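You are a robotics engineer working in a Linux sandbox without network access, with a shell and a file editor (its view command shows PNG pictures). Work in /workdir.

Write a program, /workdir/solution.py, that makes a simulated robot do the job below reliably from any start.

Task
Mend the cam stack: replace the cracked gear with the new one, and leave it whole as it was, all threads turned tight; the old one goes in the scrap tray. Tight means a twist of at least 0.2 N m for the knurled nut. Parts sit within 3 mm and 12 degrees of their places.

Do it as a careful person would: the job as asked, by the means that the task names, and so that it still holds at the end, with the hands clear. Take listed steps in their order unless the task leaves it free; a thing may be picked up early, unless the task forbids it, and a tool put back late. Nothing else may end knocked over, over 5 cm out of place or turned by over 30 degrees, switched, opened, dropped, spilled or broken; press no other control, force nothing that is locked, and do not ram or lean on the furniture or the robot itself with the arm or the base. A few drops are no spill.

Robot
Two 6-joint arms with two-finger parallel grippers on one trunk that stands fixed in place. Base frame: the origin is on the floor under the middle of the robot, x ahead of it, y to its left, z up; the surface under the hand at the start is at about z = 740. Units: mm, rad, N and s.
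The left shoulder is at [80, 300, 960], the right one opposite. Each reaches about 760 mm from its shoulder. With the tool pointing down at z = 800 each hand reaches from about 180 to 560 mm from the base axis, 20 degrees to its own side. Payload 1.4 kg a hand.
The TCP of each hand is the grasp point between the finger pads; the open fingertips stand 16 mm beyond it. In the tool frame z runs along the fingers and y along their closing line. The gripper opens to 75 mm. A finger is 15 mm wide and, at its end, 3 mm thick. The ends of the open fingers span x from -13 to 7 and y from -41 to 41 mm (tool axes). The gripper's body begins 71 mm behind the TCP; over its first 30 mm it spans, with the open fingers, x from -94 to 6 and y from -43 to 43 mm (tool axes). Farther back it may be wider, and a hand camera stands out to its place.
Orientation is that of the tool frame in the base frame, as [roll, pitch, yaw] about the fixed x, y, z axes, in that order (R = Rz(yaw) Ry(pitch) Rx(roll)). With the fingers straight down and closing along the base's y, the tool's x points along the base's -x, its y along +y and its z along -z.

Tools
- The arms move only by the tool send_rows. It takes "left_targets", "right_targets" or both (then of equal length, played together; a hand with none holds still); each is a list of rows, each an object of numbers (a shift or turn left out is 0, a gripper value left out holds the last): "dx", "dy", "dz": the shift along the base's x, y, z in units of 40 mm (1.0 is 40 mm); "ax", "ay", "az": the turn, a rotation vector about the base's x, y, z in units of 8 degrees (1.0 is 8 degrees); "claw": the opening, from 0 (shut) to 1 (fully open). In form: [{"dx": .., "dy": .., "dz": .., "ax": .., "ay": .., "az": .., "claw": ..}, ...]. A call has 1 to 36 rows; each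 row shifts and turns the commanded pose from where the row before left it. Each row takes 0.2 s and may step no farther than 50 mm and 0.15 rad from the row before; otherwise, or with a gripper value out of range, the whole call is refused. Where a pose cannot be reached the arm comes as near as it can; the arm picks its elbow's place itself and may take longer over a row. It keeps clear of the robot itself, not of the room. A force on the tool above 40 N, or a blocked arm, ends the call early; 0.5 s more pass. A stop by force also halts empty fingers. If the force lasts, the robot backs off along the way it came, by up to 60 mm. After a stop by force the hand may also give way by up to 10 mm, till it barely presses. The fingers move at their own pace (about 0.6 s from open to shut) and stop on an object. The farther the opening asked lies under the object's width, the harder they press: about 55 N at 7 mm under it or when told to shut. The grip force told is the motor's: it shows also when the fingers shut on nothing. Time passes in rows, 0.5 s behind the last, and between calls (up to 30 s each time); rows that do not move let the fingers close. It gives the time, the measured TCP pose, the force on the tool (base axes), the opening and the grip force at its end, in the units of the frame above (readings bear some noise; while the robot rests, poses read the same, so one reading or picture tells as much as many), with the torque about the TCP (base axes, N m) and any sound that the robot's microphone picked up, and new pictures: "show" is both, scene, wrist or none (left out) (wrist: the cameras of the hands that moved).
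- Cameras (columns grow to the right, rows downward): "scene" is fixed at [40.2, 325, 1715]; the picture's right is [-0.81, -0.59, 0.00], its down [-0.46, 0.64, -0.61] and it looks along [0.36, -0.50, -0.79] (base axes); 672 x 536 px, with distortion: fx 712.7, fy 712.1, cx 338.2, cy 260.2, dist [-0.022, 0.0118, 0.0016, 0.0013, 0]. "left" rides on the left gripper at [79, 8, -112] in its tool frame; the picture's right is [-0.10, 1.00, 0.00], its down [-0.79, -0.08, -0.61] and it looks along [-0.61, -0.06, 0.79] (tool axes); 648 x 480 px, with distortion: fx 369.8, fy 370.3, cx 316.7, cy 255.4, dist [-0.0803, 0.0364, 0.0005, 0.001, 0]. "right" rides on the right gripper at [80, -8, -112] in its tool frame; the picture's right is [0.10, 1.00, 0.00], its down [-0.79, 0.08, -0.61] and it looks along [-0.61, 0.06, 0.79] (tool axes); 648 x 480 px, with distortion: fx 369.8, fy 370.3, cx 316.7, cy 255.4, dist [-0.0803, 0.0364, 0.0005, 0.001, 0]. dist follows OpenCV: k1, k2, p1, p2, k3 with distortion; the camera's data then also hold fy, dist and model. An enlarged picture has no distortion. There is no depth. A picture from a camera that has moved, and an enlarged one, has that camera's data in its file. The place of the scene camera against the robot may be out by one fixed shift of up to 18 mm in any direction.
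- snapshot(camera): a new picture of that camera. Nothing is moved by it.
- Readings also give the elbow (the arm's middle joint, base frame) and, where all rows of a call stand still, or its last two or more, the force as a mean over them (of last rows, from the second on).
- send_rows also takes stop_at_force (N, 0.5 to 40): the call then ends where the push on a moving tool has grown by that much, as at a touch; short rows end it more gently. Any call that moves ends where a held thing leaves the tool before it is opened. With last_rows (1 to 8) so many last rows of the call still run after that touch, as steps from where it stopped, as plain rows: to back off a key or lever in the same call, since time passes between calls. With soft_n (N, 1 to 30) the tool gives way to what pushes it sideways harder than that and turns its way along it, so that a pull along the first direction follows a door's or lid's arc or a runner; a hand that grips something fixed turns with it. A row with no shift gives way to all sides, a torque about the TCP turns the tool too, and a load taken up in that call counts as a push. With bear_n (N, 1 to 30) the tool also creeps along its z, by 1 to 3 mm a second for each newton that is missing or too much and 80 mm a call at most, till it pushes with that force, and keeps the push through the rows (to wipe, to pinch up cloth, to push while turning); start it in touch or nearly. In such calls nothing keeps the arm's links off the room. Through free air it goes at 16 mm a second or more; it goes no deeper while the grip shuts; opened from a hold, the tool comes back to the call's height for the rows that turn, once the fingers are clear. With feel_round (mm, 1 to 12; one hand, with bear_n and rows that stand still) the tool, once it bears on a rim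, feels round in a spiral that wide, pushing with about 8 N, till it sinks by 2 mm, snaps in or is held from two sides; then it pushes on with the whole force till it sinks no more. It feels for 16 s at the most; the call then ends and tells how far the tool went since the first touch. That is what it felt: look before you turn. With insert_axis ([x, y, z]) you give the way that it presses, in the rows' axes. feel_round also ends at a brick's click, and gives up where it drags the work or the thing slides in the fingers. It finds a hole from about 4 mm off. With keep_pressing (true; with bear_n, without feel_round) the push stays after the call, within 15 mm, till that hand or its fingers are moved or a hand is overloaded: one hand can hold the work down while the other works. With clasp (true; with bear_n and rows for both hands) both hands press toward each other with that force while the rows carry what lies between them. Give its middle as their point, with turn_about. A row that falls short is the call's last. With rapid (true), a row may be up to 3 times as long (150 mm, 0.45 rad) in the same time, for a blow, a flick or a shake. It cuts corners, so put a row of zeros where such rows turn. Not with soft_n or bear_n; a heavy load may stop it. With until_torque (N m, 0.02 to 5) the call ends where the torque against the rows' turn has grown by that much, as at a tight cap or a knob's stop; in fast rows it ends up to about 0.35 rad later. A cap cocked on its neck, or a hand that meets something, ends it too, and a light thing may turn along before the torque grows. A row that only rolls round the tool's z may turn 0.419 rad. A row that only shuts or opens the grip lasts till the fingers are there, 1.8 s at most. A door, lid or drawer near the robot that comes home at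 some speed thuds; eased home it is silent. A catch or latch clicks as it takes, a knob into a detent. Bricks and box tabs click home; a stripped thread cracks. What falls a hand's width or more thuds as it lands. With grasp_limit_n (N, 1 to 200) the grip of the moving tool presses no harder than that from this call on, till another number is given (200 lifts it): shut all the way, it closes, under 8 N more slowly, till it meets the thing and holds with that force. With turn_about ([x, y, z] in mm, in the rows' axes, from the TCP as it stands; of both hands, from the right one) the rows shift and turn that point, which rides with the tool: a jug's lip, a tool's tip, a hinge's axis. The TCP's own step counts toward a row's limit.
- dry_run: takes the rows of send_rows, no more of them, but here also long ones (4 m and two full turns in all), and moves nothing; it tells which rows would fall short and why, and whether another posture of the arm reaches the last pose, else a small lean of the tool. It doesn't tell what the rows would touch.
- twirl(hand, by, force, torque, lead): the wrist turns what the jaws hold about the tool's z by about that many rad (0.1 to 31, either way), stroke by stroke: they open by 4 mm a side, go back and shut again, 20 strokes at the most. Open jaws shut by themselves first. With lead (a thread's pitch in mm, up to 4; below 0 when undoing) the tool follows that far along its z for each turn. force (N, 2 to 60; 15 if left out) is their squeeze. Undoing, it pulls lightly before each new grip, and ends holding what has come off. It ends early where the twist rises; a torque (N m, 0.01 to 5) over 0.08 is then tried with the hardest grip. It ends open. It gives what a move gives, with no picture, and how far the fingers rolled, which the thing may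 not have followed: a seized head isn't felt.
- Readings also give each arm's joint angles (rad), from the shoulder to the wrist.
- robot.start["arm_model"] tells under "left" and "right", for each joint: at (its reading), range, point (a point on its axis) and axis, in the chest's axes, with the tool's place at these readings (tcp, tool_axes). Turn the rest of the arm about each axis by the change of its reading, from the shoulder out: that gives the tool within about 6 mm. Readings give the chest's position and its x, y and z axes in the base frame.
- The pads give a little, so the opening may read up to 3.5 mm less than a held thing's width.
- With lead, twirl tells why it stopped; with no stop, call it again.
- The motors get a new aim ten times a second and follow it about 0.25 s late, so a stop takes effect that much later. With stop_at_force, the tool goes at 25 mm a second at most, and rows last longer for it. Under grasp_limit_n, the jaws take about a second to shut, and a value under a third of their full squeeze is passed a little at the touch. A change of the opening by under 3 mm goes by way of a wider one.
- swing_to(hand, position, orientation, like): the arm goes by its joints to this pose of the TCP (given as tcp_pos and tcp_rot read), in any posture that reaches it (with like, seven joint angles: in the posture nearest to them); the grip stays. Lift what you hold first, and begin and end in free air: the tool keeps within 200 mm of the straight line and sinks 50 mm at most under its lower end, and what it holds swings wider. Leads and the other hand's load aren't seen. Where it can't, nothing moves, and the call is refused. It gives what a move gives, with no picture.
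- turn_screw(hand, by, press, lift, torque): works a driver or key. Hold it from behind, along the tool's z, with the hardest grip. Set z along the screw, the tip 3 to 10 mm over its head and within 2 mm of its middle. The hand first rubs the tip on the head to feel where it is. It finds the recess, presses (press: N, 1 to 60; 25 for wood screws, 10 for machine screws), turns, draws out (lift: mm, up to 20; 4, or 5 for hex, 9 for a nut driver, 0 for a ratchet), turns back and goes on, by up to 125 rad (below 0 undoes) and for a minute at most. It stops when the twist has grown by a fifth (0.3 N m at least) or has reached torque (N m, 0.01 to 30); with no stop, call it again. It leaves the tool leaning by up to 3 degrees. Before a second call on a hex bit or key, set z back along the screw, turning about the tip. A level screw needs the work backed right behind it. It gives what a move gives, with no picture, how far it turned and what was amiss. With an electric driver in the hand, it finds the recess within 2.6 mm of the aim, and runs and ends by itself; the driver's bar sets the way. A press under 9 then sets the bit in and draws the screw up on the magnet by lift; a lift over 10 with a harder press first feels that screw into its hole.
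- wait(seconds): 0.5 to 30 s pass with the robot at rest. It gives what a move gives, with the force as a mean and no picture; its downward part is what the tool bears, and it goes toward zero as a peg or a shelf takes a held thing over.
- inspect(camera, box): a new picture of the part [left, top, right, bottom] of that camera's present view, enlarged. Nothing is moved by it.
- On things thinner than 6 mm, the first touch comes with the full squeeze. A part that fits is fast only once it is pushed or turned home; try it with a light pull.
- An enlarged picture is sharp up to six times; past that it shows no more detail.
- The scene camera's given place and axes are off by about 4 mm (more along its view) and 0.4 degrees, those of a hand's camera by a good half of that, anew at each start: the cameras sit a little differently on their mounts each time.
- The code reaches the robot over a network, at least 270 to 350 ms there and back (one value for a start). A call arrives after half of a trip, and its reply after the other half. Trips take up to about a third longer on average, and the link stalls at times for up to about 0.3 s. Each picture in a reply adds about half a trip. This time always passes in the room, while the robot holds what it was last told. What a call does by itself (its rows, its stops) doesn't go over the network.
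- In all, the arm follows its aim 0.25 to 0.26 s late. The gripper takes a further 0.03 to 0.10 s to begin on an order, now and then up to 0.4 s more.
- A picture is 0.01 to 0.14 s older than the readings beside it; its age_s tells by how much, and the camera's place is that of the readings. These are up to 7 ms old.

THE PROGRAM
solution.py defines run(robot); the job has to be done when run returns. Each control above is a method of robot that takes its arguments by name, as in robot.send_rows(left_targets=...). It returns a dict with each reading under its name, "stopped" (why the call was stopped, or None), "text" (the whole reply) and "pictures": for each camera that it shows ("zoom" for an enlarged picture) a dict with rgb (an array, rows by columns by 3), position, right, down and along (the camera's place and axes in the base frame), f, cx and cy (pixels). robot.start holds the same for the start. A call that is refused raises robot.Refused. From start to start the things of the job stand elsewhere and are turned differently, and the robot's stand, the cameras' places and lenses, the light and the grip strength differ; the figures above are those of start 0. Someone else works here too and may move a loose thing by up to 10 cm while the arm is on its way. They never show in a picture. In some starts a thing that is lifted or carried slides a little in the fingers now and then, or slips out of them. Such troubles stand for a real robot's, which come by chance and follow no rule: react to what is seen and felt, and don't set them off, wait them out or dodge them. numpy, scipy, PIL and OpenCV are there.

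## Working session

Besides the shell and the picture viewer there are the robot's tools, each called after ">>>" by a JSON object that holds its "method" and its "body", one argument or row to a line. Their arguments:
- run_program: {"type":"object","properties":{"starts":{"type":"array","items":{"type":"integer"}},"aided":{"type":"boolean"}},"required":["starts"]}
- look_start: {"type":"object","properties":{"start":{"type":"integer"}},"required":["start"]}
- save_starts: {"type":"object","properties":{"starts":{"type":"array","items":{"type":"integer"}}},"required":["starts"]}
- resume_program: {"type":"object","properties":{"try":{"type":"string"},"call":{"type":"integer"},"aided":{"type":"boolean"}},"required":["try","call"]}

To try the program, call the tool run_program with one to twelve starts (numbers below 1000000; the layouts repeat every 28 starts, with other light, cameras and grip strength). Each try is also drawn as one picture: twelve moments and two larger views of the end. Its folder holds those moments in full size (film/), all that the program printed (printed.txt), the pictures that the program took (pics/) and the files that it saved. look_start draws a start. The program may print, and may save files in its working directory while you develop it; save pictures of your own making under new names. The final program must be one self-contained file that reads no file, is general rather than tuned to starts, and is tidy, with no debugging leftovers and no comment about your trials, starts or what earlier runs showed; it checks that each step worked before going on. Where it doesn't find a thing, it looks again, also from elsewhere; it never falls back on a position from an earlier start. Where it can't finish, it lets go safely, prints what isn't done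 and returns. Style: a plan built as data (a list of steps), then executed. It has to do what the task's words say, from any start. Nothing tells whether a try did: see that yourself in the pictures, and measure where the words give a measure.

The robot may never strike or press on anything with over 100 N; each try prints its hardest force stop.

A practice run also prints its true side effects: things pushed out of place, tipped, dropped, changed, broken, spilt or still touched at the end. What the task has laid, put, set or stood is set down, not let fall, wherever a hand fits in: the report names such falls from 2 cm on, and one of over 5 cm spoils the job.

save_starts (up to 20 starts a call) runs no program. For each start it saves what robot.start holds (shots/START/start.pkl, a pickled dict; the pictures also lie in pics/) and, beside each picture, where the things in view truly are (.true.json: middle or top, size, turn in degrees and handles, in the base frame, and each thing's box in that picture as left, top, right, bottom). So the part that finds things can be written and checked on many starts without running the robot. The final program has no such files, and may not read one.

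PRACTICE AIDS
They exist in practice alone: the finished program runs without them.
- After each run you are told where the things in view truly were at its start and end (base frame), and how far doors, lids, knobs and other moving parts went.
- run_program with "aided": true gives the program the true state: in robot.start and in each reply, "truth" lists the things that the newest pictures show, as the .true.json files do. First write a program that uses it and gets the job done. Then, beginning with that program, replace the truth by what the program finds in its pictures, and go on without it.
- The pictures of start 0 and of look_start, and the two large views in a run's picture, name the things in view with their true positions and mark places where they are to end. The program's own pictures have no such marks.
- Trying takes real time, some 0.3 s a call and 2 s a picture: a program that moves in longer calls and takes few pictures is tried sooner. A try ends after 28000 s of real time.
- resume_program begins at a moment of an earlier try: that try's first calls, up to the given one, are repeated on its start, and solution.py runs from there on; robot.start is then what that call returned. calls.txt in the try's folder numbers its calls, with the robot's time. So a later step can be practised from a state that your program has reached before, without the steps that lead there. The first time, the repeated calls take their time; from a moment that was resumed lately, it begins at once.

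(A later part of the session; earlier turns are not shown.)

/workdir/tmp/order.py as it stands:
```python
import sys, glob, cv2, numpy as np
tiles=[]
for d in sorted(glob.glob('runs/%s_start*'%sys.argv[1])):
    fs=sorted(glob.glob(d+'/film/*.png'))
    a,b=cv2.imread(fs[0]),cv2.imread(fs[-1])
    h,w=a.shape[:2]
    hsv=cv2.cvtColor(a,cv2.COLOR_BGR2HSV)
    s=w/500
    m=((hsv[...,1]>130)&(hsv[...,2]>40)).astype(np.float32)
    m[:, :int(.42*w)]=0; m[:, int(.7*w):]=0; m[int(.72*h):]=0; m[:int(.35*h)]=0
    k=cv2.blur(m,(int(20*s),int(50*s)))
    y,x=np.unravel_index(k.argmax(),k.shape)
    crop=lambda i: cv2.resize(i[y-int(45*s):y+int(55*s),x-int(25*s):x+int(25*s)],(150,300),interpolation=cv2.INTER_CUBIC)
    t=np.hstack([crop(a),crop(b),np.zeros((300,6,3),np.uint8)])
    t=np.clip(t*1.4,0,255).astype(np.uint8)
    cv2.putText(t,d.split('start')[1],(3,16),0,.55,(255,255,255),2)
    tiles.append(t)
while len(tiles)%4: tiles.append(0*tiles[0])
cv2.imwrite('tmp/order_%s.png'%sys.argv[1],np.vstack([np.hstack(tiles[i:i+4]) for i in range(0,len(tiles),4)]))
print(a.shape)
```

View /workdir/tmp/c244.png

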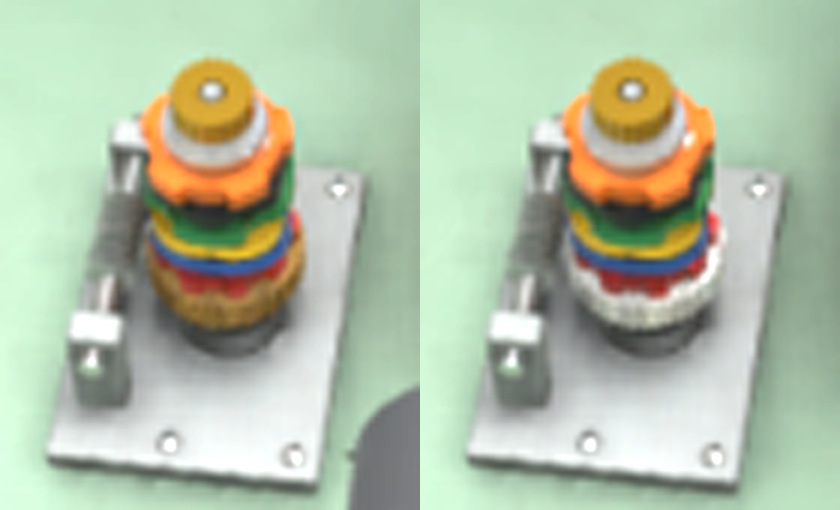

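>>> {"method": "run_program", "body": {
  "starts": [245,246,247,248,249,250,251,252,253,254,255,256],
  "aided": false
}}

```text
start 245: the program ran to its end; ended at 994 s after 599 calls; force stops 0; side effects: none; picture: runs/042_start245/film.png
truly, at the start (base frame, mm): new gear middle [449.0, 26.0, 748.0], turned -45.0 degrees; pattern cam middle [464.0, -80.0, 795.0], turned -90.0 degrees; pattern cam middle [464.0, -81.0, 805.0], turned -90.0 degrees; pattern cam middle [464.0, -80.0, 815.0], turned -90.0 degrees; pattern cam middle [464.0, -80.0, 825.0], turned -90.0 degrees; pattern cam middle [464.0, -80.0, 835.0], turned -90.0 degrees; pattern cam middle [464.0, -81.0, 845.0], turned -90.0 degrees; pressure plate middle [464.0, -80.0, 854.0], turned -90.0 degrees; knurled nut middle [464.0, -80.0, 865.0], turned -90.0 degrees; cracked gear middle [464.0, -80.0, 782.0], turned -90.0 degrees; scrap top [570.0, 69.0, 744.0], turned -88.0 degrees; top end bell middle [449.0, 300.0, 764.0], turned -90.0 degrees; thick washer middle [419.0, 193.0, 744.0], turned -90.0 degrees; thick washer middle [474.0, 193.0, 744.0], turned -90.0 degrees; thumb nut middle [549.0, 300.0, 747.0], turned -90.0 degrees; brush cartridge middle [549.0, 240.0, 750.0], turned -90.0 degrees
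truly, at the end (base frame, mm): new gear middle [464.0, -80.0, 782.0], turned -93.0 degrees; pattern cam middle [464.0, -81.0, 795.0], turned -90.0 degrees; pattern cam middle [465.0, -81.0, 805.0], turned -90.0 degrees; pattern cam middle [464.0, -81.0, 815.0], turned -90.0 degrees; pattern cam middle [465.0, -80.0, 825.0], turned -90.0 degrees; pattern cam middle [464.0, -80.0, 835.0], turned -90.0 degrees; pattern cam middle [464.0, -81.0, 845.0], turned -90.0 degrees; pressure plate middle [464.0, -80.0, 854.0], turned -83.0 degrees; knurled nut middle [464.0, -80.0, 865.0], turned -110.0 degrees; cracked gear middle [573.0, 70.0, 752.0], turned -74.0 degrees; scrap top [570.0, 69.0, 744.0], turned -88.0 degrees; top end bell middle [449.0, 300.0, 764.0], turned -90.0 degrees; thick washer middle [419.0, 193.0, 744.0], turned -90.0 degrees; thick washer middle [474.0, 193.0, 744.0], turned -90.0 degrees; thumb nut middle [549.0, 360.0, 747.0], turned -90.0 degrees; thumb nut middle [549.0, 300.0, 747.0], turned -90.0 degrees
The cam stack is mended.

start 246: the program ran to its end; ended at 991 s after 597 calls; force stops 0; side effects: none; picture: runs/042_start246/film.png
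truly, at the start (base frame, mm): new gear middle [599.0, -154.0, 748.0], turned 32.0 degrees; pattern cam middle [464.0, -180.0, 795.0], turned -90.0 degrees; pattern cam middle [464.0, -181.0, 805.0], turned -90.0 degrees; pattern cam middle [464.0, -180.0, 815.0], turned -90.0 degrees; pattern cam middle [464.0, -180.0, 825.0], turned -90.0 degrees; pattern cam middle [464.0, -180.0, 835.0], turned -90.0 degrees; pattern cam middle [464.0, -181.0, 845.0], turned -90.0 degrees; pressure plate middle [464.0, -180.0, 854.0], turned -90.0 degrees; knurled nut middle [464.0, -180.0, 865.0], turned -90.0 degrees; cracked gear middle [464.0, -180.0, 782.0], turned -90.0 degrees; scrap top [502.0, -13.0, 744.0], turned 57.0 degrees; top end bell middle [449.0, 200.0, 764.0], turned -90.0 degrees; thick washer middle [419.0, 93.0, 744.0], turned -90.0 degrees; studded end bell middle [424.0, 515.0, 800.0], turned -90.0 degrees; thumb nut middle [549.0, 260.0, 747.0], turned -90.0 degrees; thumb nut middle [549.0, 200.0, 747.0], turned -90.0 degrees
truly, at the end (base frame, mm): new gear middle [465.0, -180.0, 782.0], turned -90.0 degrees; pattern cam middle [464.0, -180.0, 795.0], turned -90.0 degrees; pattern cam middle [464.0, -181.0, 805.0], turned -90.0 degrees; pattern cam middle [464.0, -180.0, 815.0], turned -90.0 degrees; pattern cam middle [464.0, -180.0, 825.0], turned -90.0 degrees; pattern cam middle [464.0, -180.0, 835.0], turned -90.0 degrees; pattern cam middle [464.0, -181.0, 845.0], turned -90.0 degrees; pressure plate middle [464.0, -180.0, 854.0], turned -81.0 degrees; knurled nut middle [464.0, -180.0, 865.0], turned -97.0 degrees; cracked gear middle [503.0, -12.0, 752.0], turned -104.0 degrees; scrap top [502.0, -13.0, 744.0], turned 57.0 degrees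; top end bell middle [449.0, 200.0, 764.0], turned -90.0 degrees; studded end bell middle [424.0, 515.0, 800.0], turned -90.0 degrees; scrap tray middle [502.0, -13.0, 751.0], turned 57.0 degrees; thumb nut middle [549.0, 260.0, 747.0], turned -90.0 degrees; belt pulley middle [574.0, 330.0, 748.0], turned -90.0 degrees
The cam stack is mended.

start 247: the program ran to its end; ended at 978 s after 608 calls; force stops 0; side effects: none; picture: runs/042_start247/film.png
truly, at the start (base frame, mm): new gear middle [383.0, 73.0, 748.0], turned 137.0 degrees; pattern cam middle [464.0, -80.0, 795.0], turned -90.0 degrees; pattern cam middle [464.0, -81.0, 805.0], turned -90.0 degrees; pattern cam middle [464.0, -80.0, 815.0], turned -90.0 degrees; pattern cam middle [464.0, -80.0, 825.0], turned -90.0 degrees; pattern cam middle [464.0, -80.0, 835.0], turned -90.0 degrees; pattern cam middle [464.0, -81.0, 845.0], turned -90.0 degrees; pressure plate middle [464.0, -80.0, 854.0], turned -90.0 degrees; knurled nut middle [464.0, -80.0, 865.0], turned -90.0 degrees; cracked gear middle [464.0, -80.0, 782.0], turned -90.0 degrees; scrap top [538.0, 77.0, 744.0], turned -101.0 degrees; top end bell middle [449.0, 300.0, 764.0], turned -90.0 degrees; thick washer middle [419.0, 193.0, 744.0], turned -90.0 degrees; thick washer middle [474.0, 193.0, 744.0], turned -90.0 degrees; thumb nut middle [549.0, 300.0, 747.0], turned -90.0 degrees; brush cartridge middle [549.0, 240.0, 750.0], turned -90.0 degrees
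truly, at the end (base frame, mm): new gear middle [464.0, -80.0, 782.0], turned -91.0 degrees; pattern cam middle [464.0, -81.0, 795.0], turned -90.0 degrees; pattern cam middle [464.0, -82.0, 805.0], turned -90.0 degrees; pattern cam middle [464.0, -80.0, 815.0], turned -90.0 degrees; pattern cam middle [464.0, -80.0, 825.0], turned -90.0 degrees; pattern cam middle [464.0, -80.0, 835.0], turned -90.0 degrees; pattern cam middle [464.0, -81.0, 845.0], turned -91.0 degrees; pressure plate middle [464.0, -80.0, 854.0], turned -84.0 degrees; knurled nut middle [464.0, -80.0, 865.0], turned -115.0 degrees; cracked gear middle [540.0, 76.0, 752.0], turned -74.0 degrees; scrap top [538.0, 77.0, 744.0], turned -101.0 degrees; top end bell middle [449.0, 300.0, 764.0], turned -90.0 degrees; thick washer middle [419.0, 193.0, 744.0], turned -90.0 degrees; thick washer middle [474.0, 193.0, 744.0], turned -90.0 degrees; scrap tray middle [538.0, 77.0, 751.0], turned -101.0 degrees; thumb nut middle [549.0, 360.0, 747.0], turned -90.0 degrees
The cam stack is mended.

start 248: the program ran to its end; ended at 1037 s after 635 calls; force stops 0; side effects: none; picture: runs/042_start248/film.png
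truly, at the start (base frame, mm): new gear middle [372.0, -95.0, 748.0], turned 99.0 degrees; pattern cam middle [464.0, -80.0, 795.0], turned -90.0 degrees; pattern cam middle [464.0, -81.0, 805.0], turned -90.0 degrees; pattern cam middle [464.0, -80.0, 815.0], turned -90.0 degrees; pattern cam middle [464.0, -80.0, 825.0], turned -90.0 degrees; pattern cam middle [464.0, -80.0, 835.0], turned -90.0 degrees; pattern cam middle [464.0, -81.0, 845.0], turned -90.0 degrees; pressure plate middle [464.0, -80.0, 854.0], turned -90.0 degrees; knurled nut middle [464.0, -80.0, 865.0], turned -90.0 degrees; cracked gear middle [464.0, -80.0, 782.0], turned -90.0 degrees; scrap top [489.0, 87.0, 744.0], turned -100.0 degrees; top end bell middle [449.0, 300.0, 764.0], turned -90.0 degrees; thick washer middle [419.0, 193.0, 744.0], turned -90.0 degrees; thick washer middle [474.0, 193.0, 744.0], turned -90.0 degrees; thumb nut middle [549.0, 300.0, 747.0], turned -90.0 degrees; brush cartridge middle [549.0, 240.0, 750.0], turned -90.0 degrees
truly, at the end (base frame, mm): new gear middle [464.0, -80.0, 782.0], turned -90.0 degrees; pattern cam middle [464.0, -80.0, 795.0], turned -90.0 degrees; pattern cam middle [464.0, -81.0, 805.0], turned -90.0 degrees; pattern cam middle [464.0, -80.0, 815.0], turned -90.0 degrees; pattern cam middle [464.0, -80.0, 825.0], turned -90.0 degrees; pattern cam middle [464.0, -79.0, 835.0], turned -90.0 degrees; pattern cam middle [464.0, -80.0, 845.0], turned -90.0 degrees; pressure plate middle [464.0, -80.0, 854.0], turned -78.0 degrees; knurled nut middle [464.0, -80.0, 865.0], turned -107.0 degrees; cracked gear middle [487.0, 85.0, 752.0], turned -86.0 degrees; scrap top [489.0, 87.0, 744.0], turned -100.0 degrees; top end bell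 middle [449.0, 300.0, 764.0], turned -90.0 degrees; thick washer middle [419.0, 193.0, 744.0], turned -90.0 degrees; scrap tray middle [489.0, 87.0, 751.0], turned -100.0 degrees; thick washer middle [474.0, 193.0, 744.0], turned -90.0 degrees; thumb nut middle [549.0, 360.0, 747.0], turned -90.0 degrees
The cam stack is mended.

start 249: the program ran to its end; ended at 1127 s after 674 calls; force stops 0; side effects: none; picture: runs/042_start249/film.png
truly, at the start (base frame, mm): new gear middle [371.0, 101.0, 748.0], turned 43.0 degrees; pattern cam middle [464.0, -80.0, 795.0], turned -90.0 degrees; pattern cam middle [464.0, -81.0, 805.0], turned -90.0 degrees; pattern cam middle [464.0, -80.0, 815.0], turned -90.0 degrees; pattern cam middle [464.0, -80.0, 825.0], turned -90.0 degrees; pattern cam middle [464.0, -80.0, 835.0], turned -90.0 degrees; pattern cam middle [464.0, -81.0, 845.0], turned -90.0 degrees; pressure plate middle [464.0, -80.0, 854.0], turned -90.0 degrees; knurled nut middle [464.0, -80.0, 865.0], turned -90.0 degrees; cracked gear middle [464.0, -80.0, 782.0], turned -90.0 degrees; scrap top [557.0, 36.0, 744.0], turned -60.0 degrees; top end bell middle [449.0, 300.0, 764.0], turned -90.0 degrees; thick washer middle [419.0, 193.0, 744.0], turned -90.0 degrees; thick washer middle [474.0, 193.0, 744.0], turned -90.0 degrees; thumb nut middle [549.0, 300.0, 747.0], turned -90.0 degrees; brush cartridge middle [549.0, 240.0, 750.0], turned -90.0 degrees
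truly, at the end (base frame, mm): new gear middle [464.0, -80.0, 782.0], turned -90.0 degrees; pattern cam middle [464.0, -80.0, 795.0], turned -90.0 degrees; pattern cam middle [464.0, -81.0, 805.0], turned -90.0 degrees; pattern cam middle [464.0, -80.0, 815.0], turned -90.0 degrees; pattern cam middle [464.0, -80.0, 825.0], turned -90.0 degrees; pattern cam middle [464.0, -80.0, 835.0], turned -91.0 degrees; pattern cam middle [464.0, -81.0, 845.0], turned -90.0 degrees; pressure plate middle [464.0, -80.0, 854.0], turned -84.0 degrees; knurled nut middle [464.0, -80.0, 865.0], turned -164.0 degrees; cracked gear middle [558.0, 36.0, 752.0], turned -90.0 degrees; scrap top [557.0, 36.0, 744.0], turned -60.0 degrees; top end bell middle [449.0, 300.0, 764.0], turned -90.0 degrees; thick washer middle [419.0, 193.0, 744.0], turned -90.0 degrees; scrap tray middle [557.0, 36.0, 751.0], turned -60.0 degrees; thick washer middle [474.0, 193.0, 744.0], turned -90.0 degrees; thumb nut middle [549.0, 360.0, 747.0], turned -90.0 degrees
put the nut on: the knurled nut slipped from the fingers
The cam stack is mended.

start 250: the program ran to its end; ended at 1028 s after 667 calls; force stops 0; side effects: none; picture: runs/042_start250/film.png
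truly, at the start (base frame, mm): new gear middle [311.0, 22.0, 748.0], turned 58.0 degrees; pattern cam middle [464.0, -80.0, 795.0], turned -90.0 degrees; pattern cam middle [464.0, -81.0, 805.0], turned -90.0 degrees; pattern cam middle [464.0, -80.0, 815.0], turned -90.0 degrees; pattern cam middle [464.0, -80.0, 825.0], turned -90.0 degrees; pattern cam middle [464.0, -80.0, 835.0], turned -90.0 degrees; pattern cam middle [464.0, -81.0, 845.0], turned -90.0 degrees; pressure plate middle [464.0, -80.0, 854.0], turned -90.0 degrees; knurled nut middle [464.0, -80.0, 865.0], turned -90.0 degrees; cracked gear middle [464.0, -80.0, 782.0], turned -90.0 degrees; scrap top [509.0, 75.0, 744.0], turned -88.0 degrees; top end bell middle [449.0, 300.0, 764.0], turned -90.0 degrees; thick washer middle [419.0, 193.0, 744.0], turned -90.0 degrees; thick washer middle [474.0, 193.0, 744.0], turned -90.0 degrees; thumb nut middle [549.0, 300.0, 747.0], turned -90.0 degrees; brush cartridge middle [549.0, 240.0, 750.0], turned -90.0 degrees
truly, at the end (base frame, mm): new gear middle [464.0, -80.0, 782.0], turned -90.0 degrees; pattern cam middle [464.0, -81.0, 795.0], turned -90.0 degrees; pattern cam middle [464.0, -82.0, 805.0], turned -90.0 degrees; pattern cam middle [464.0, -80.0, 815.0], turned -90.0 degrees; pattern cam middle [464.0, -80.0, 825.0], turned -90.0 degrees; pattern cam middle [464.0, -80.0, 835.0], turned -89.0 degrees; pattern cam middle [464.0, -81.0, 845.0], turned -90.0 degrees; pressure plate middle [464.0, -80.0, 854.0], turned -79.0 degrees; knurled nut middle [464.0, -80.0, 865.0], turned -57.0 degrees; cracked gear middle [511.0, 75.0, 752.0], turned -88.0 degrees; scrap top [509.0, 75.0, 744.0], turned -88.0 degrees; top end bell middle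 [449.0, 300.0, 764.0], turned -90.0 degrees; thick washer middle [419.0, 193.0, 744.0], turned -90.0 degrees; scrap tray middle [509.0, 75.0, 751.0], turned -88.0 degrees; thick washer middle [474.0, 193.0, 744.0], turned -90.0 degrees; thumb nut middle [549.0, 360.0, 747.0], turned -90.0 degrees
The cam stack is mended.

start 251: the program ran to its end; ended at 1003 s after 628 calls; force stops 0; side effects: none; picture: runs/042_start251/film.png
truly, at the start (base frame, mm): new gear middle [417.0, -6.0, 748.0], turned 169.0 degrees; pattern cam middle [464.0, -130.0, 795.0], turned -90.0 degrees; pattern cam middle [464.0, -131.0, 805.0], turned -90.0 degrees; pattern cam middle [464.0, -130.0, 815.0], turned -90.0 degrees; pattern cam middle [464.0, -130.0, 825.0], turned -90.0 degrees; pattern cam middle [464.0, -130.0, 835.0], turned -90.0 degrees; pattern cam middle [464.0, -131.0, 845.0], turned -90.0 degrees; pressure plate middle [464.0, -130.0, 854.0], turned -90.0 degrees; knurled nut middle [464.0, -130.0, 865.0], turned -90.0 degrees; cracked gear middle [464.0, -130.0, 782.0], turned -90.0 degrees; scrap top [603.0, -73.0, 744.0], turned 90.0 degrees; top end bell middle [449.0, 250.0, 764.0], turned -90.0 degrees; thick washer middle [419.0, 143.0, 744.0], turned -90.0 degrees; thick washer middle [474.0, 143.0, 744.0], turned -90.0 degrees; thumb nut middle [549.0, 310.0, 747.0], turned -90.0 degrees; thumb nut middle [549.0, 250.0, 747.0], turned -90.0 degrees
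truly, at the end (base frame, mm): new gear middle [464.0, -130.0, 782.0], turned -90.0 degrees; pattern cam middle [465.0, -130.0, 795.0], turned -90.0 degrees; pattern cam middle [464.0, -131.0, 805.0], turned -90.0 degrees; pattern cam middle [465.0, -130.0, 815.0], turned -90.0 degrees; pattern cam middle [464.0, -130.0, 825.0], turned -90.0 degrees; pattern cam middle [464.0, -130.0, 835.0], turned -90.0 degrees; pattern cam middle [465.0, -131.0, 845.0], turned -90.0 degrees; pressure plate middle [464.0, -130.0, 854.0], turned -86.0 degrees; knurled nut middle [464.0, -130.0, 865.0], turned -100.0 degrees; cracked gear middle [606.0, -72.0, 752.0], turned -105.0 degrees; scrap top [603.0, -73.0, 744.0], turned 90.0 degrees; top end bell middle [449.0, 250.0, 764.0], turned -90.0 degrees; thick washer middle [419.0, 143.0, 744.0], turned -90.0 degrees; scrap tray middle [603.0, -73.0, 751.0], turned 90.0 degrees; thumb nut middle [549.0, 310.0, 747.0], turned -90.0 degrees; studded end bell middle [424.0, 565.0, 800.0], turned -90.0 degrees
The cam stack is mended.

start 252: the program ran to its end; ended at 1049 s after 639 calls; force stops 0; side effects: none; picture: runs/042_start252/film.png
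truly, at the start (base frame, mm): new gear middle [368.0, -72.0, 748.0], turned 138.0 degrees; pattern cam middle [464.0, -130.0, 795.0], turned -90.0 degrees; pattern cam middle [464.0, -131.0, 805.0], turned -90.0 degrees; pattern cam middle [464.0, -130.0, 815.0], turned -90.0 degrees; pattern cam middle [464.0, -130.0, 825.0], turned -90.0 degrees; pattern cam middle [464.0, -130.0, 835.0], turned -90.0 degrees; pattern cam middle [464.0, -131.0, 845.0], turned -90.0 degrees; pressure plate middle [464.0, -130.0, 854.0], turned -90.0 degrees; knurled nut middle [464.0, -130.0, 865.0], turned -90.0 degrees; cracked gear middle [464.0, -130.0, 782.0], turned -90.0 degrees; scrap top [488.0, 38.0, 744.0], turned -65.0 degrees; top end bell middle [449.0, 250.0, 764.0], turned -90.0 degrees; thick washer middle [419.0, 143.0, 744.0], turned -90.0 degrees; thick washer middle [474.0, 143.0, 744.0], turned -90.0 degrees; thumb nut middle [549.0, 310.0, 747.0], turned -90.0 degrees; thumb nut middle [549.0, 250.0, 747.0], turned -90.0 degrees
truly, at the end (base frame, mm): new gear middle [464.0, -130.0, 782.0], turned -90.0 degrees; pattern cam middle [464.0, -130.0, 795.0], turned -90.0 degrees; pattern cam middle [464.0, -132.0, 805.0], turned -90.0 degrees; pattern cam middle [464.0, -130.0, 815.0], turned -90.0 degrees; pattern cam middle [464.0, -130.0, 825.0], turned -90.0 degrees; pattern cam middle [464.0, -130.0, 835.0], turned -90.0 degrees; pattern cam middle [464.0, -131.0, 845.0], turned -90.0 degrees; pressure plate middle [464.0, -130.0, 854.0], turned -78.0 degrees; knurled nut middle [464.0, -130.0, 865.0], turned -102.0 degrees; cracked gear middle [488.0, 37.0, 752.0], turned -89.0 degrees; scrap top [488.0, 38.0, 744.0], turned -65.0 degrees; top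 end bell middle [449.0, 250.0, 764.0], turned -90.0 degrees; scrap tray middle [488.0, 38.0, 751.0], turned -65.0 degrees; thick washer middle [419.0, 143.0, 744.0], turned -90.0 degrees; thumb nut middle [549.0, 310.0, 747.0], turned -90.0 degrees; studded end bell middle [424.0, 565.0, 800.0], turned -90.0 degrees
The cam stack is mended.

start 253: the program ran to its end; ended at 1103 s after 684 calls; force stops 0; side effects: none; picture: runs/042_start253/film.png
truly, at the start (base frame, mm): new gear middle [535.0, -254.0, 748.0], turned -25.0 degrees; pattern cam middle [464.0, -130.0, 795.0], turned -90.0 degrees; pattern cam middle [464.0, -131.0, 805.0], turned -90.0 degrees; pattern cam middle [464.0, -130.0, 815.0], turned -90.0 degrees; pattern cam middle [464.0, -130.0, 825.0], turned -90.0 degrees; pattern cam middle [464.0, -130.0, 835.0], turned -90.0 degrees; pattern cam middle [464.0, -131.0, 845.0], turned -90.0 degrees; pressure plate middle [464.0, -130.0, 854.0], turned -90.0 degrees; knurled nut middle [464.0, -130.0, 865.0], turned -90.0 degrees; cracked gear middle [464.0, -130.0, 782.0], turned -90.0 degrees; scrap top [427.0, 23.0, 744.0], turned -14.0 degrees; top end bell middle [449.0, 250.0, 764.0], turned -90.0 degrees; thick washer middle [419.0, 143.0, 744.0], turned -90.0 degrees; thick washer middle [474.0, 143.0, 744.0], turned -90.0 degrees; thumb nut middle [549.0, 310.0, 747.0], turned -90.0 degrees; thumb nut middle [549.0, 250.0, 747.0], turned -90.0 degrees
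truly, at the end (base frame, mm): new gear middle [464.0, -130.0, 782.0], turned -90.0 degrees; pattern cam middle [464.0, -131.0, 795.0], turned -90.0 degrees; pattern cam middle [464.0, -131.0, 805.0], turned -90.0 degrees; pattern cam middle [464.0, -130.0, 815.0], turned -90.0 degrees; pattern cam middle [464.0, -130.0, 825.0], turned -90.0 degrees; pattern cam middle [464.0, -130.0, 835.0], turned -90.0 degrees; pattern cam middle [464.0, -131.0, 845.0], turned -90.0 degrees; pressure plate middle [464.0, -130.0, 854.0], turned -78.0 degrees; knurled nut middle [464.0, -130.0, 865.0], turned -140.0 degrees; cracked gear middle [432.0, 24.0, 752.0], turned -44.0 degrees; scrap top [427.0, 23.0, 744.0], turned -14.0 degrees; scrap tray middle [427.0, 23.0, 751.0], turned -14.0 degrees; top end bell middle [449.0, 250.0, 764.0], turned -90.0 degrees; thick washer middle [419.0, 143.0, 744.0], turned -90.0 degrees; thumb nut middle [549.0, 310.0, 747.0], turned -90.0 degrees; studded end bell middle [424.0, 565.0, 800.0], turned -90.0 degrees
set cam 1 aside: the fingers came to the wrong height on the red cam
The cam stack is mended.

start 254: the program ran to its end; ended at 1048 s after 640 calls; force stops 0; side effects: none; picture: runs/042_start254/film.png
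truly, at the start (base frame, mm): new gear middle [569.0, -164.0, 748.0], turned 24.0 degrees; pattern cam middle [464.0, -80.0, 795.0], turned -90.0 degrees; pattern cam middle [464.0, -81.0, 805.0], turned -90.0 degrees; pattern cam middle [464.0, -80.0, 815.0], turned -90.0 degrees; pattern cam middle [464.0, -80.0, 825.0], turned -90.0 degrees; pattern cam middle [464.0, -80.0, 835.0], turned -90.0 degrees; pattern cam middle [464.0, -81.0, 845.0], turned -90.0 degrees; pressure plate middle [464.0, -80.0, 854.0], turned -90.0 degrees; knurled nut middle [464.0, -80.0, 865.0], turned -90.0 degrees; cracked gear middle [464.0, -80.0, 782.0], turned -90.0 degrees; scrap top [514.0, 73.0, 744.0], turned -97.0 degrees; top end bell middle [449.0, 300.0, 764.0], turned -90.0 degrees; thick washer middle [419.0, 193.0, 744.0], turned -90.0 degrees; thick washer middle [474.0, 193.0, 744.0], turned -90.0 degrees; thumb nut middle [549.0, 300.0, 747.0], turned -90.0 degrees; brush cartridge middle [549.0, 240.0, 750.0], turned -90.0 degrees
truly, at the end (base frame, mm): new gear middle [464.0, -79.0, 782.0], turned -90.0 degrees; pattern cam middle [464.0, -81.0, 795.0], turned -90.0 degrees; pattern cam middle [465.0, -82.0, 805.0], turned -91.0 degrees; pattern cam middle [464.0, -81.0, 815.0], turned -90.0 degrees; pattern cam middle [464.0, -80.0, 825.0], turned -90.0 degrees; pattern cam middle [464.0, -80.0, 835.0], turned -90.0 degrees; pattern cam middle [464.0, -80.0, 845.0], turned -90.0 degrees; pressure plate middle [464.0, -80.0, 854.0], turned -84.0 degrees; knurled nut middle [464.0, -80.0, 865.0], turned -110.0 degrees; cracked gear middle [517.0, 72.0, 752.0], turned -89.0 degrees; scrap top [514.0, 73.0, 744.0], turned -97.0 degrees; top end bell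 middle [449.0, 300.0, 764.0], turned -90.0 degrees; thick washer middle [419.0, 193.0, 744.0], turned -90.0 degrees; scrap tray middle [514.0, 73.0, 751.0], turned -97.0 degrees; thick washer middle [474.0, 193.0, 744.0], turned -90.0 degrees; thumb nut middle [549.0, 360.0, 747.0], turned -90.0 degrees
The cam stack is mended.

start 255: the program ran to its end; ended at 951 s after 591 calls; force stops 0; side effects: none; picture: runs/042_start255/film.png
truly, at the start (base frame, mm): new gear middle [351.0, -78.0, 748.0], turned 30.0 degrees; pattern cam middle [464.0, -80.0, 795.0], turned -90.0 degrees; pattern cam middle [464.0, -81.0, 805.0], turned -90.0 degrees; pattern cam middle [464.0, -80.0, 815.0], turned -90.0 degrees; pattern cam middle [464.0, -80.0, 825.0], turned -90.0 degrees; pattern cam middle [464.0, -80.0, 835.0], turned -90.0 degrees; pattern cam middle [464.0, -81.0, 845.0], turned -90.0 degrees; pressure plate middle [464.0, -80.0, 854.0], turned -90.0 degrees; knurled nut middle [464.0, -80.0, 865.0], turned -90.0 degrees; cracked gear middle [464.0, -80.0, 782.0], turned -90.0 degrees; scrap top [520.0, 93.0, 744.0], turned 103.0 degrees; top end bell middle [449.0, 300.0, 764.0], turned -90.0 degrees; thick washer middle [419.0, 193.0, 744.0], turned -90.0 degrees; thick washer middle [474.0, 193.0, 744.0], turned -90.0 degrees; thumb nut middle [549.0, 300.0, 747.0], turned -90.0 degrees; brush cartridge middle [549.0, 240.0, 750.0], turned -90.0 degrees
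truly, at the end (base frame, mm): new gear middle [464.0, -80.0, 782.0], turned -90.0 degrees; pattern cam middle [465.0, -80.0, 795.0], turned -90.0 degrees; pattern cam middle [464.0, -82.0, 805.0], turned -91.0 degrees; pattern cam middle [464.0, -80.0, 815.0], turned -91.0 degrees; pattern cam middle [464.0, -80.0, 825.0], turned -91.0 degrees; pattern cam middle [464.0, -80.0, 835.0], turned -91.0 degrees; pattern cam middle [464.0, -81.0, 845.0], turned -91.0 degrees; pressure plate middle [464.0, -80.0, 854.0], turned -82.0 degrees; knurled nut middle [464.0, -80.0, 865.0], turned -115.0 degrees; cracked gear middle [523.0, 94.0, 752.0], turned -74.0 degrees; scrap top [521.0, 93.0, 744.0], turned 103.0 degrees; top end bell middle [449.0, 300.0, 764.0], turned -90.0 degrees; thick washer middle [419.0, 193.0, 744.0], turned -90.0 degrees; thick washer middle [474.0, 193.0, 744.0], turned -90.0 degrees; scrap tray middle [521.0, 93.0, 751.0], turned 103.0 degrees; thumb nut middle [549.0, 360.0, 747.0], turned -90.0 degrees
The cam stack is mended.

start 256: the program ran to its end; ended at 916 s after 535 calls; force stops 0; side effects: none; picture: runs/042_start256/film.png
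truly, at the start (base frame, mm): new gear middle [402.0, 39.0, 748.0], turned 121.0 degrees; pattern cam middle [464.0, -80.0, 795.0], turned -90.0 degrees; pattern cam middle [464.0, -81.0, 805.0], turned -90.0 degrees; pattern cam middle [464.0, -80.0, 815.0], turned -90.0 degrees; pattern cam middle [464.0, -80.0, 825.0], turned -90.0 degrees; pattern cam middle [464.0, -80.0, 835.0], turned -90.0 degrees; pattern cam middle [464.0, -81.0, 845.0], turned -90.0 degrees; pressure plate middle [464.0, -80.0, 854.0], turned -90.0 degrees; knurled nut middle [464.0, -80.0, 865.0], turned -90.0 degrees; cracked gear middle [464.0, -80.0, 782.0], turned -90.0 degrees; scrap top [577.0, 101.0, 744.0], turned -83.0 degrees; top end bell middle [449.0, 300.0, 764.0], turned -90.0 degrees; thick washer middle [419.0, 193.0, 744.0], turned -90.0 degrees; thick washer middle [474.0, 193.0, 744.0], turned -90.0 degrees; thumb nut middle [549.0, 300.0, 747.0], turned -90.0 degrees; brush cartridge middle [549.0, 240.0, 750.0], turned -90.0 degrees
truly, at the end (base frame, mm): new gear middle [464.0, -80.0, 782.0], turned -90.0 degrees; pattern cam middle [464.0, -80.0, 795.0], turned -90.0 degrees; pattern cam middle [464.0, -82.0, 805.0], turned -90.0 degrees; pattern cam middle [464.0, -80.0, 815.0], turned -90.0 degrees; pattern cam middle [464.0, -80.0, 825.0], turned -90.0 degrees; pattern cam middle [464.0, -80.0, 835.0], turned -90.0 degrees; pattern cam middle [464.0, -81.0, 845.0], turned -90.0 degrees; pressure plate middle [464.0, -80.0, 854.0], turned -75.0 degrees; knurled nut middle [610.0, -478.0, 753.0], turned 157.0 degrees; cracked gear middle [582.0, 101.0, 752.0], turned -59.0 degrees; scrap top [577.0, 101.0, 744.0], turned -83.0 degrees; top end bell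 middle [449.0, 300.0, 764.0], turned -90.0 degrees; thick washer middle [419.0, 193.0, 744.0], turned -90.0 degrees; thick washer middle [474.0, 193.0, 744.0], turned -90.0 degrees; thumb nut middle [549.0, 360.0, 747.0], turned -90.0 degrees; thumb nut middle [549.0, 300.0, 747.0], turned -90.0 degrees
set cam 3 aside: the yellow cam slipped from the fingers
put the nut on: the knurled nut slipped from the fingers
put the nut on: the hand cannot get at the tumbled nut
put the nut on: the hand cannot get at the tumbled nut
put the nut on: the hand cannot get at the tumbled nut
put the nut on: the hand cannot get at the tumbled nut
put the nut on: the hand cannot get at the tumbled nut
put the nut on: the hand cannot get at the tumbled nut
put the nut on: the hand cannot get at the tumbled nut
Not done: put the nut on; tighten the nut; check the stack
```

View /workdir/runs/042_start256/film.png

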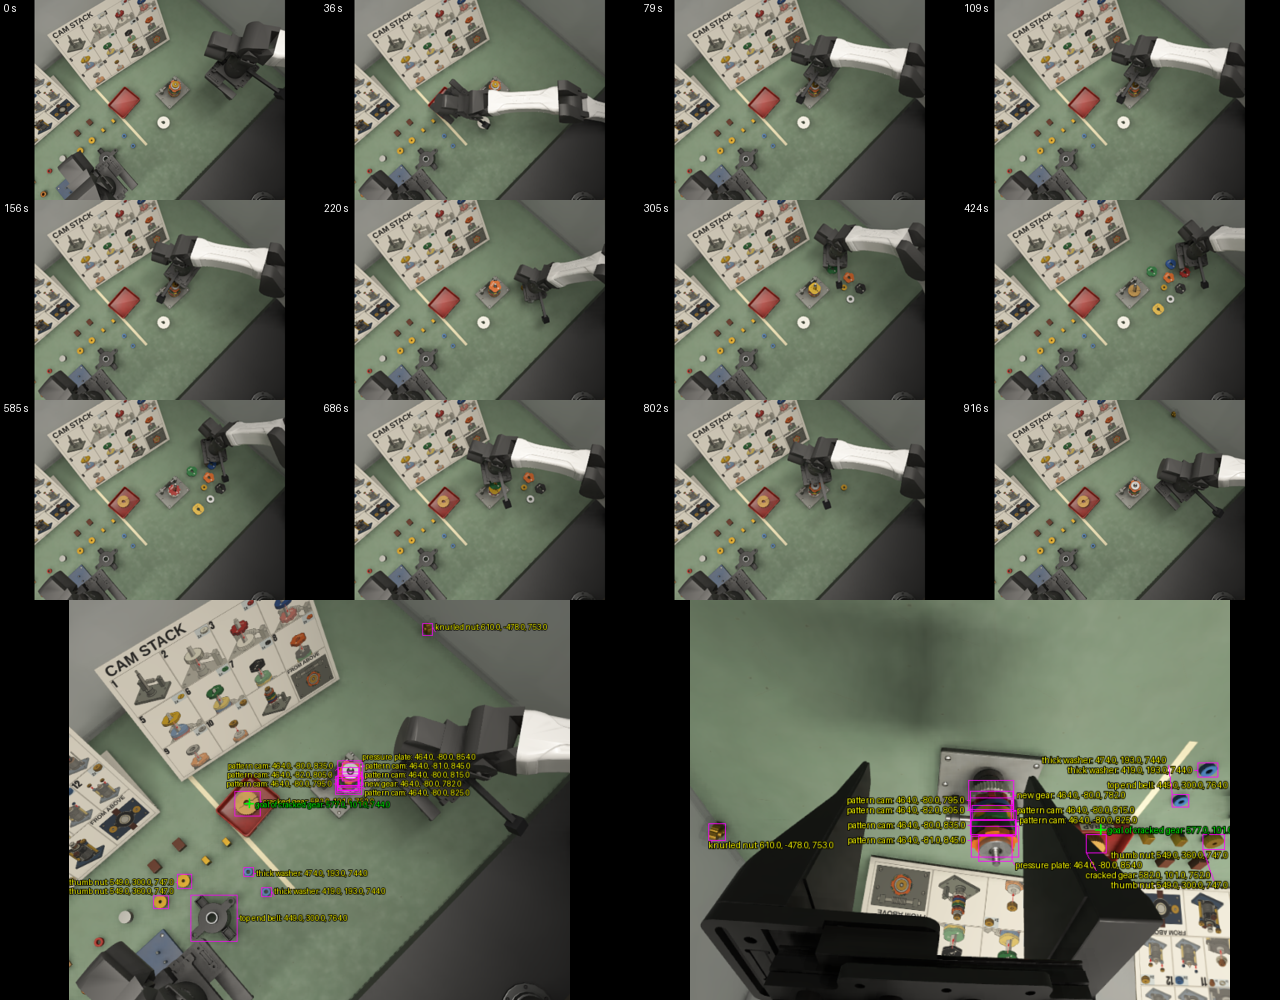

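```bash
cd /workdir; python3 tmp/order.py 042; tail -60 runs/042_start256/calls.txt | cut -c1-120; python3 - <<'E'
import cv2,glob,numpy as np,os
fs=sorted(glob.glob('runs/042_start256/pics/*_right.png'),key=lambda f:int(os.path.basename(f).split('_')[0]))
t=[]
for f in fs[-12:]:
    i=cv2.resize(cv2.imread(f),(432,320)); cv2.putText(i,os.path.basename(f)[:3],(3,20),0,.7,(255,0,255),2); t.append(i)
cv2.imwrite('tmp/n256.png',np.vstack([np.hstack(t[k:k+4]) for k in range(0,12,4)]))
E
```

```text
(400, 640, 3)
476 813.4 s snapshot
477 817.6 s send_rows
478 819.3 s send_rows
479 820.8 s send_rows
480 822.0 s send_rows
481 822.4 s snapshot
482 823.2 s snapshot
483 826.6 s send_rows
484 828.1 s send_rows
485 829.4 s send_rows
486 829.8 s snapshot
487 833.5 s send_rows
488 834.8 s send_rows
489 835.1 s snapshot
490 839.4 s send_rows
491 840.7 s send_rows
492 841.1 s snapshot
493 844.0 s send_rows
494 845.2 s send_rows
495 845.6 s snapshot
496 849.2 s send_rows
497 850.5 s send_rows
498 850.8 s snapshot
499 854.5 s send_rows
500 855.8 s send_rows
501 856.2 s snapshot
502 859.3 s send_rows
503 860.6 s send_rows
504 860.9 s snapshot
505 864.6 s send_rows
506 865.9 s send_rows
507 866.3 s snapshot
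508 870.5 s send_rows
509 871.9 s send_rows
510 872.2 s snapshot
511 875.5 s send_rows
512 876.8 s send_rows
513 877.2 s snapshot
514 880.6 s send_rows
515 881.9 s send_rows
516 882.3 s snapshot
517 887.3 s send_rows
518 888.6 s send_rows
519 888.9 s snapshot
520 892.4 s send_rows
521 893.7 s send_rows
522 894.0 s snapshot
523 897.0 s send_rows
524 898.4 s send_rows
525 898.7 s snapshot
526 901.6 s send_rows
527 902.9 s send_rows
528 904.2 s send_rows
529 905.4 s send_rows
530 906.7 s send_rows
531 907.9 s send_rows
532 909.2 s send_rows
533 912.7 s send_rows
534 914.1 s send_rows
535 915.4 s send_rows
```

View /workdir/tmp/n256.png

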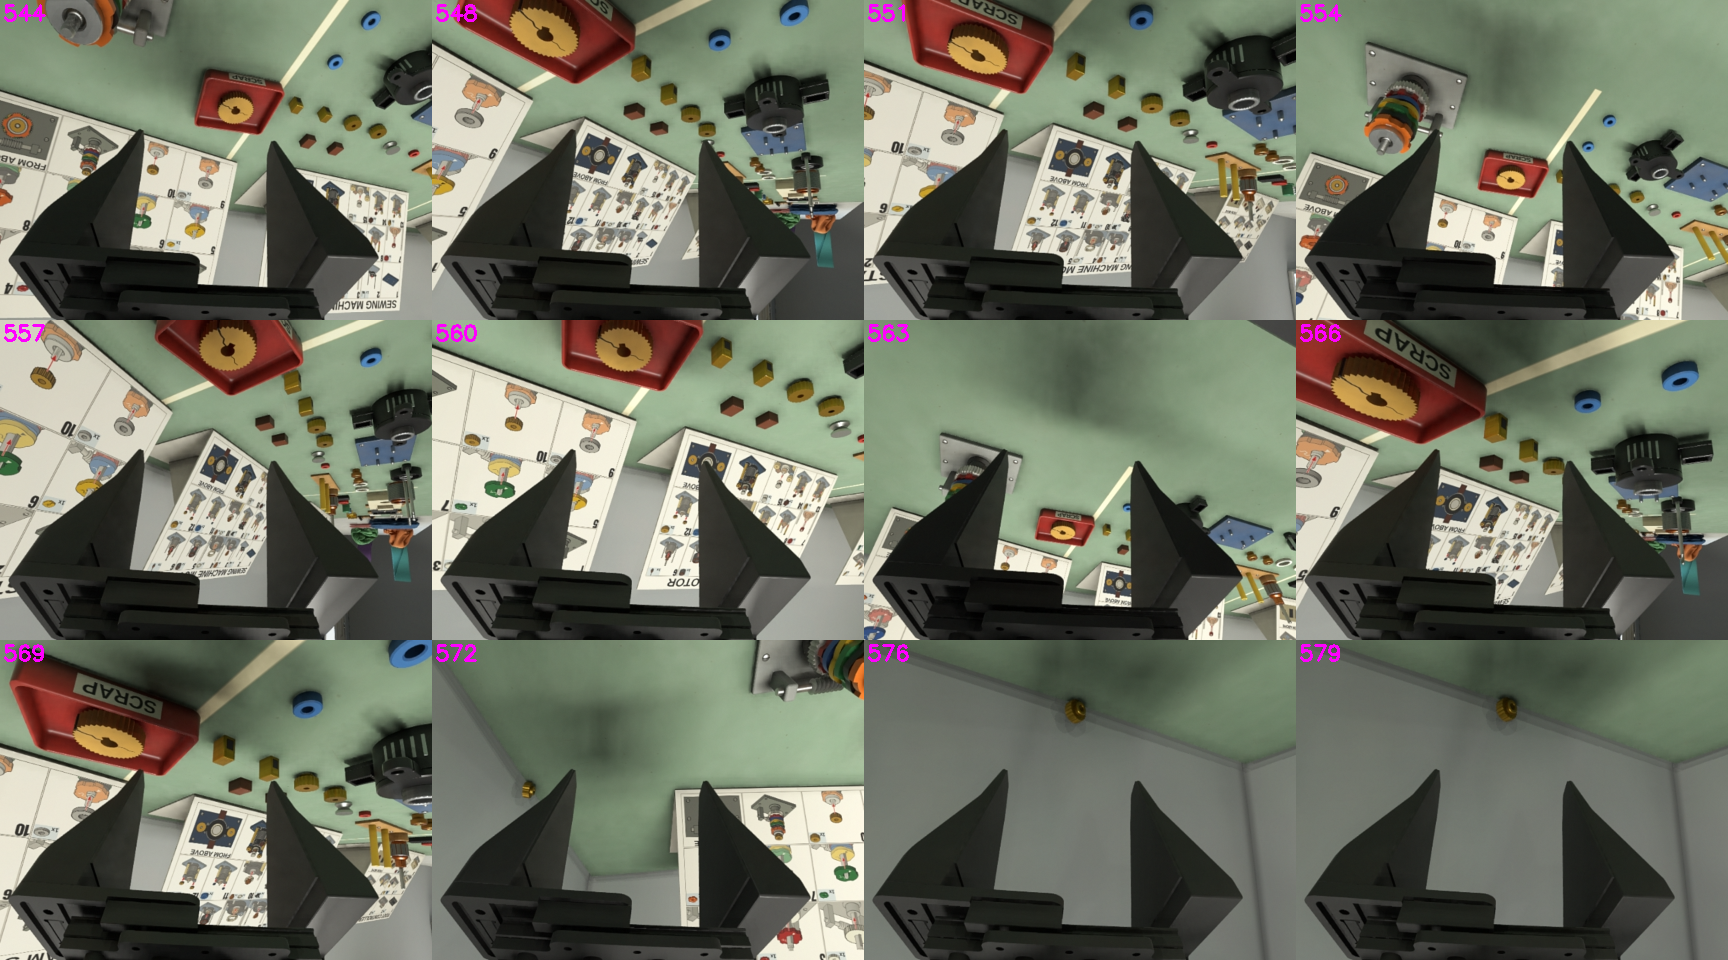

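View /workdir/tmp/order_042.png

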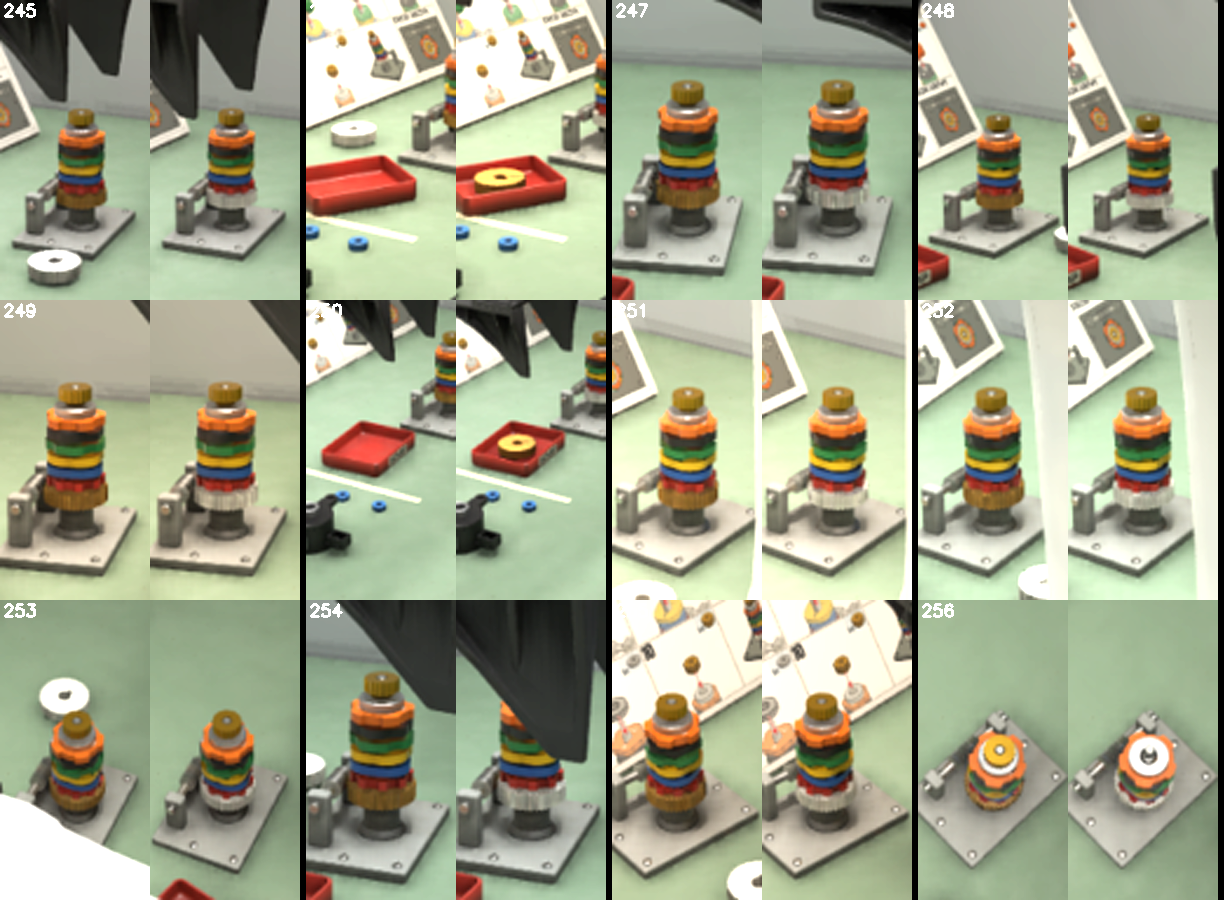

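```bash
cd /workdir; python3 - <<'E'
import cv2,glob,numpy as np,os
def pics(d): return sorted(glob.glob('runs/'+d+'/pics/*_right.png'),key=lambda f:int(os.path.basename(f).split('_')[0]))
t=[]
for d in ('042_start246','042_start250','042_start254'):
    fs=sorted(glob.glob('runs/'+d+'/film/*.png'))
    t.append(np.hstack([cv2.imread(fs[0])[:,70:570],cv2.imread(fs[-1])[:,70:570]]))
cv2.imwrite('tmp/c3.png',np.vstack(t))
for d in ('041_start237','041_start243','042_start249','042_start256'):
    print(d,[int(os.path.basename(f).split('_')[0]) for f in pics(d)][-48:])
rows=[]
fs=pics('042_start256')
t=[]
for f in fs[-24:-12]:
    i=cv2.resize(cv2.imread(f),(432,320)); cv2.putText(i,os.path.basename(f)[:3],(3,20),0,.7,(255,0,255),2); t.append(i)
cv2.imwrite('tmp/n256.png',np.vstack([np.hstack(t[k:k+4]) for k in range(0,12,4)]))
E
grep -a -h "slipped" runs/0[2-4]*/printed.txt | sed 's/cam [0-9]/cam/; s/the [a-z]* cam/the cam/' | sort | uniq -c
```

```text
041_start237 [398, 403, 408, 415, 418, 422, 425, 429, 440, 443, 449, 452, 455, 463, 467, 473, 478, 482, 485, 490, 495, 501, 511, 515, 520, 523, 527, 531, 535, 543, 547, 550, 555, 559, 562, 564, 569, 571, 576, 582, 587, 593, 598, 604, 609, 651, 694, 720]
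041_start243 [435, 438, 442, 447, 450, 458, 461, 465, 469, 474, 479, 489, 493, 498, 501, 506, 509, 511, 522, 526, 530, 535, 536, 540, 543, 547, 557, 561, 564, 568, 571, 574, 579, 581, 585, 591, 593, 599, 604, 610, 616, 624, 629, 636, 641, 679, 717, 748]
042_start249 [409, 412, 415, 420, 422, 430, 433, 437, 440, 445, 451, 459, 462, 465, 468, 471, 479, 483, 486, 489, 492, 498, 503, 507, 510, 514, 517, 521, 532, 535, 539, 542, 546, 553, 556, 560, 566, 569, 576, 583, 588, 593, 600, 605, 610, 651, 694, 729]
042_start256 [392, 396, 399, 403, 408, 411, 420, 423, 426, 429, 434, 440, 445, 452, 455, 459, 462, 466, 474, 477, 482, 485, 490, 493, 501, 505, 509, 512, 515, 520, 525, 528, 533, 534, 538, 541, 544, 548, 551, 554, 557, 560, 563, 566, 569, 572, 576, 579]
     14 fit cam: the cam slipped from the fingers
      2 fit the new gear: the new gear slipped from the fingers
      1 fit the pressure plate: the pressure plate slipped from the fingers
     10 flip: the cam slipped from the fingers
      9 put the nut on: the knurled nut slipped from the fingers
     19 right it: the cam slipped from the fingers
     11 set cam aside: the cam slipped from the fingers
      1 set the nut aside: the knurled nut slipped from the fingers
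      1 set the pressure plate aside: the pressure plate slipped from the fingers
      3 upset: the cam slipped from the fingers
```

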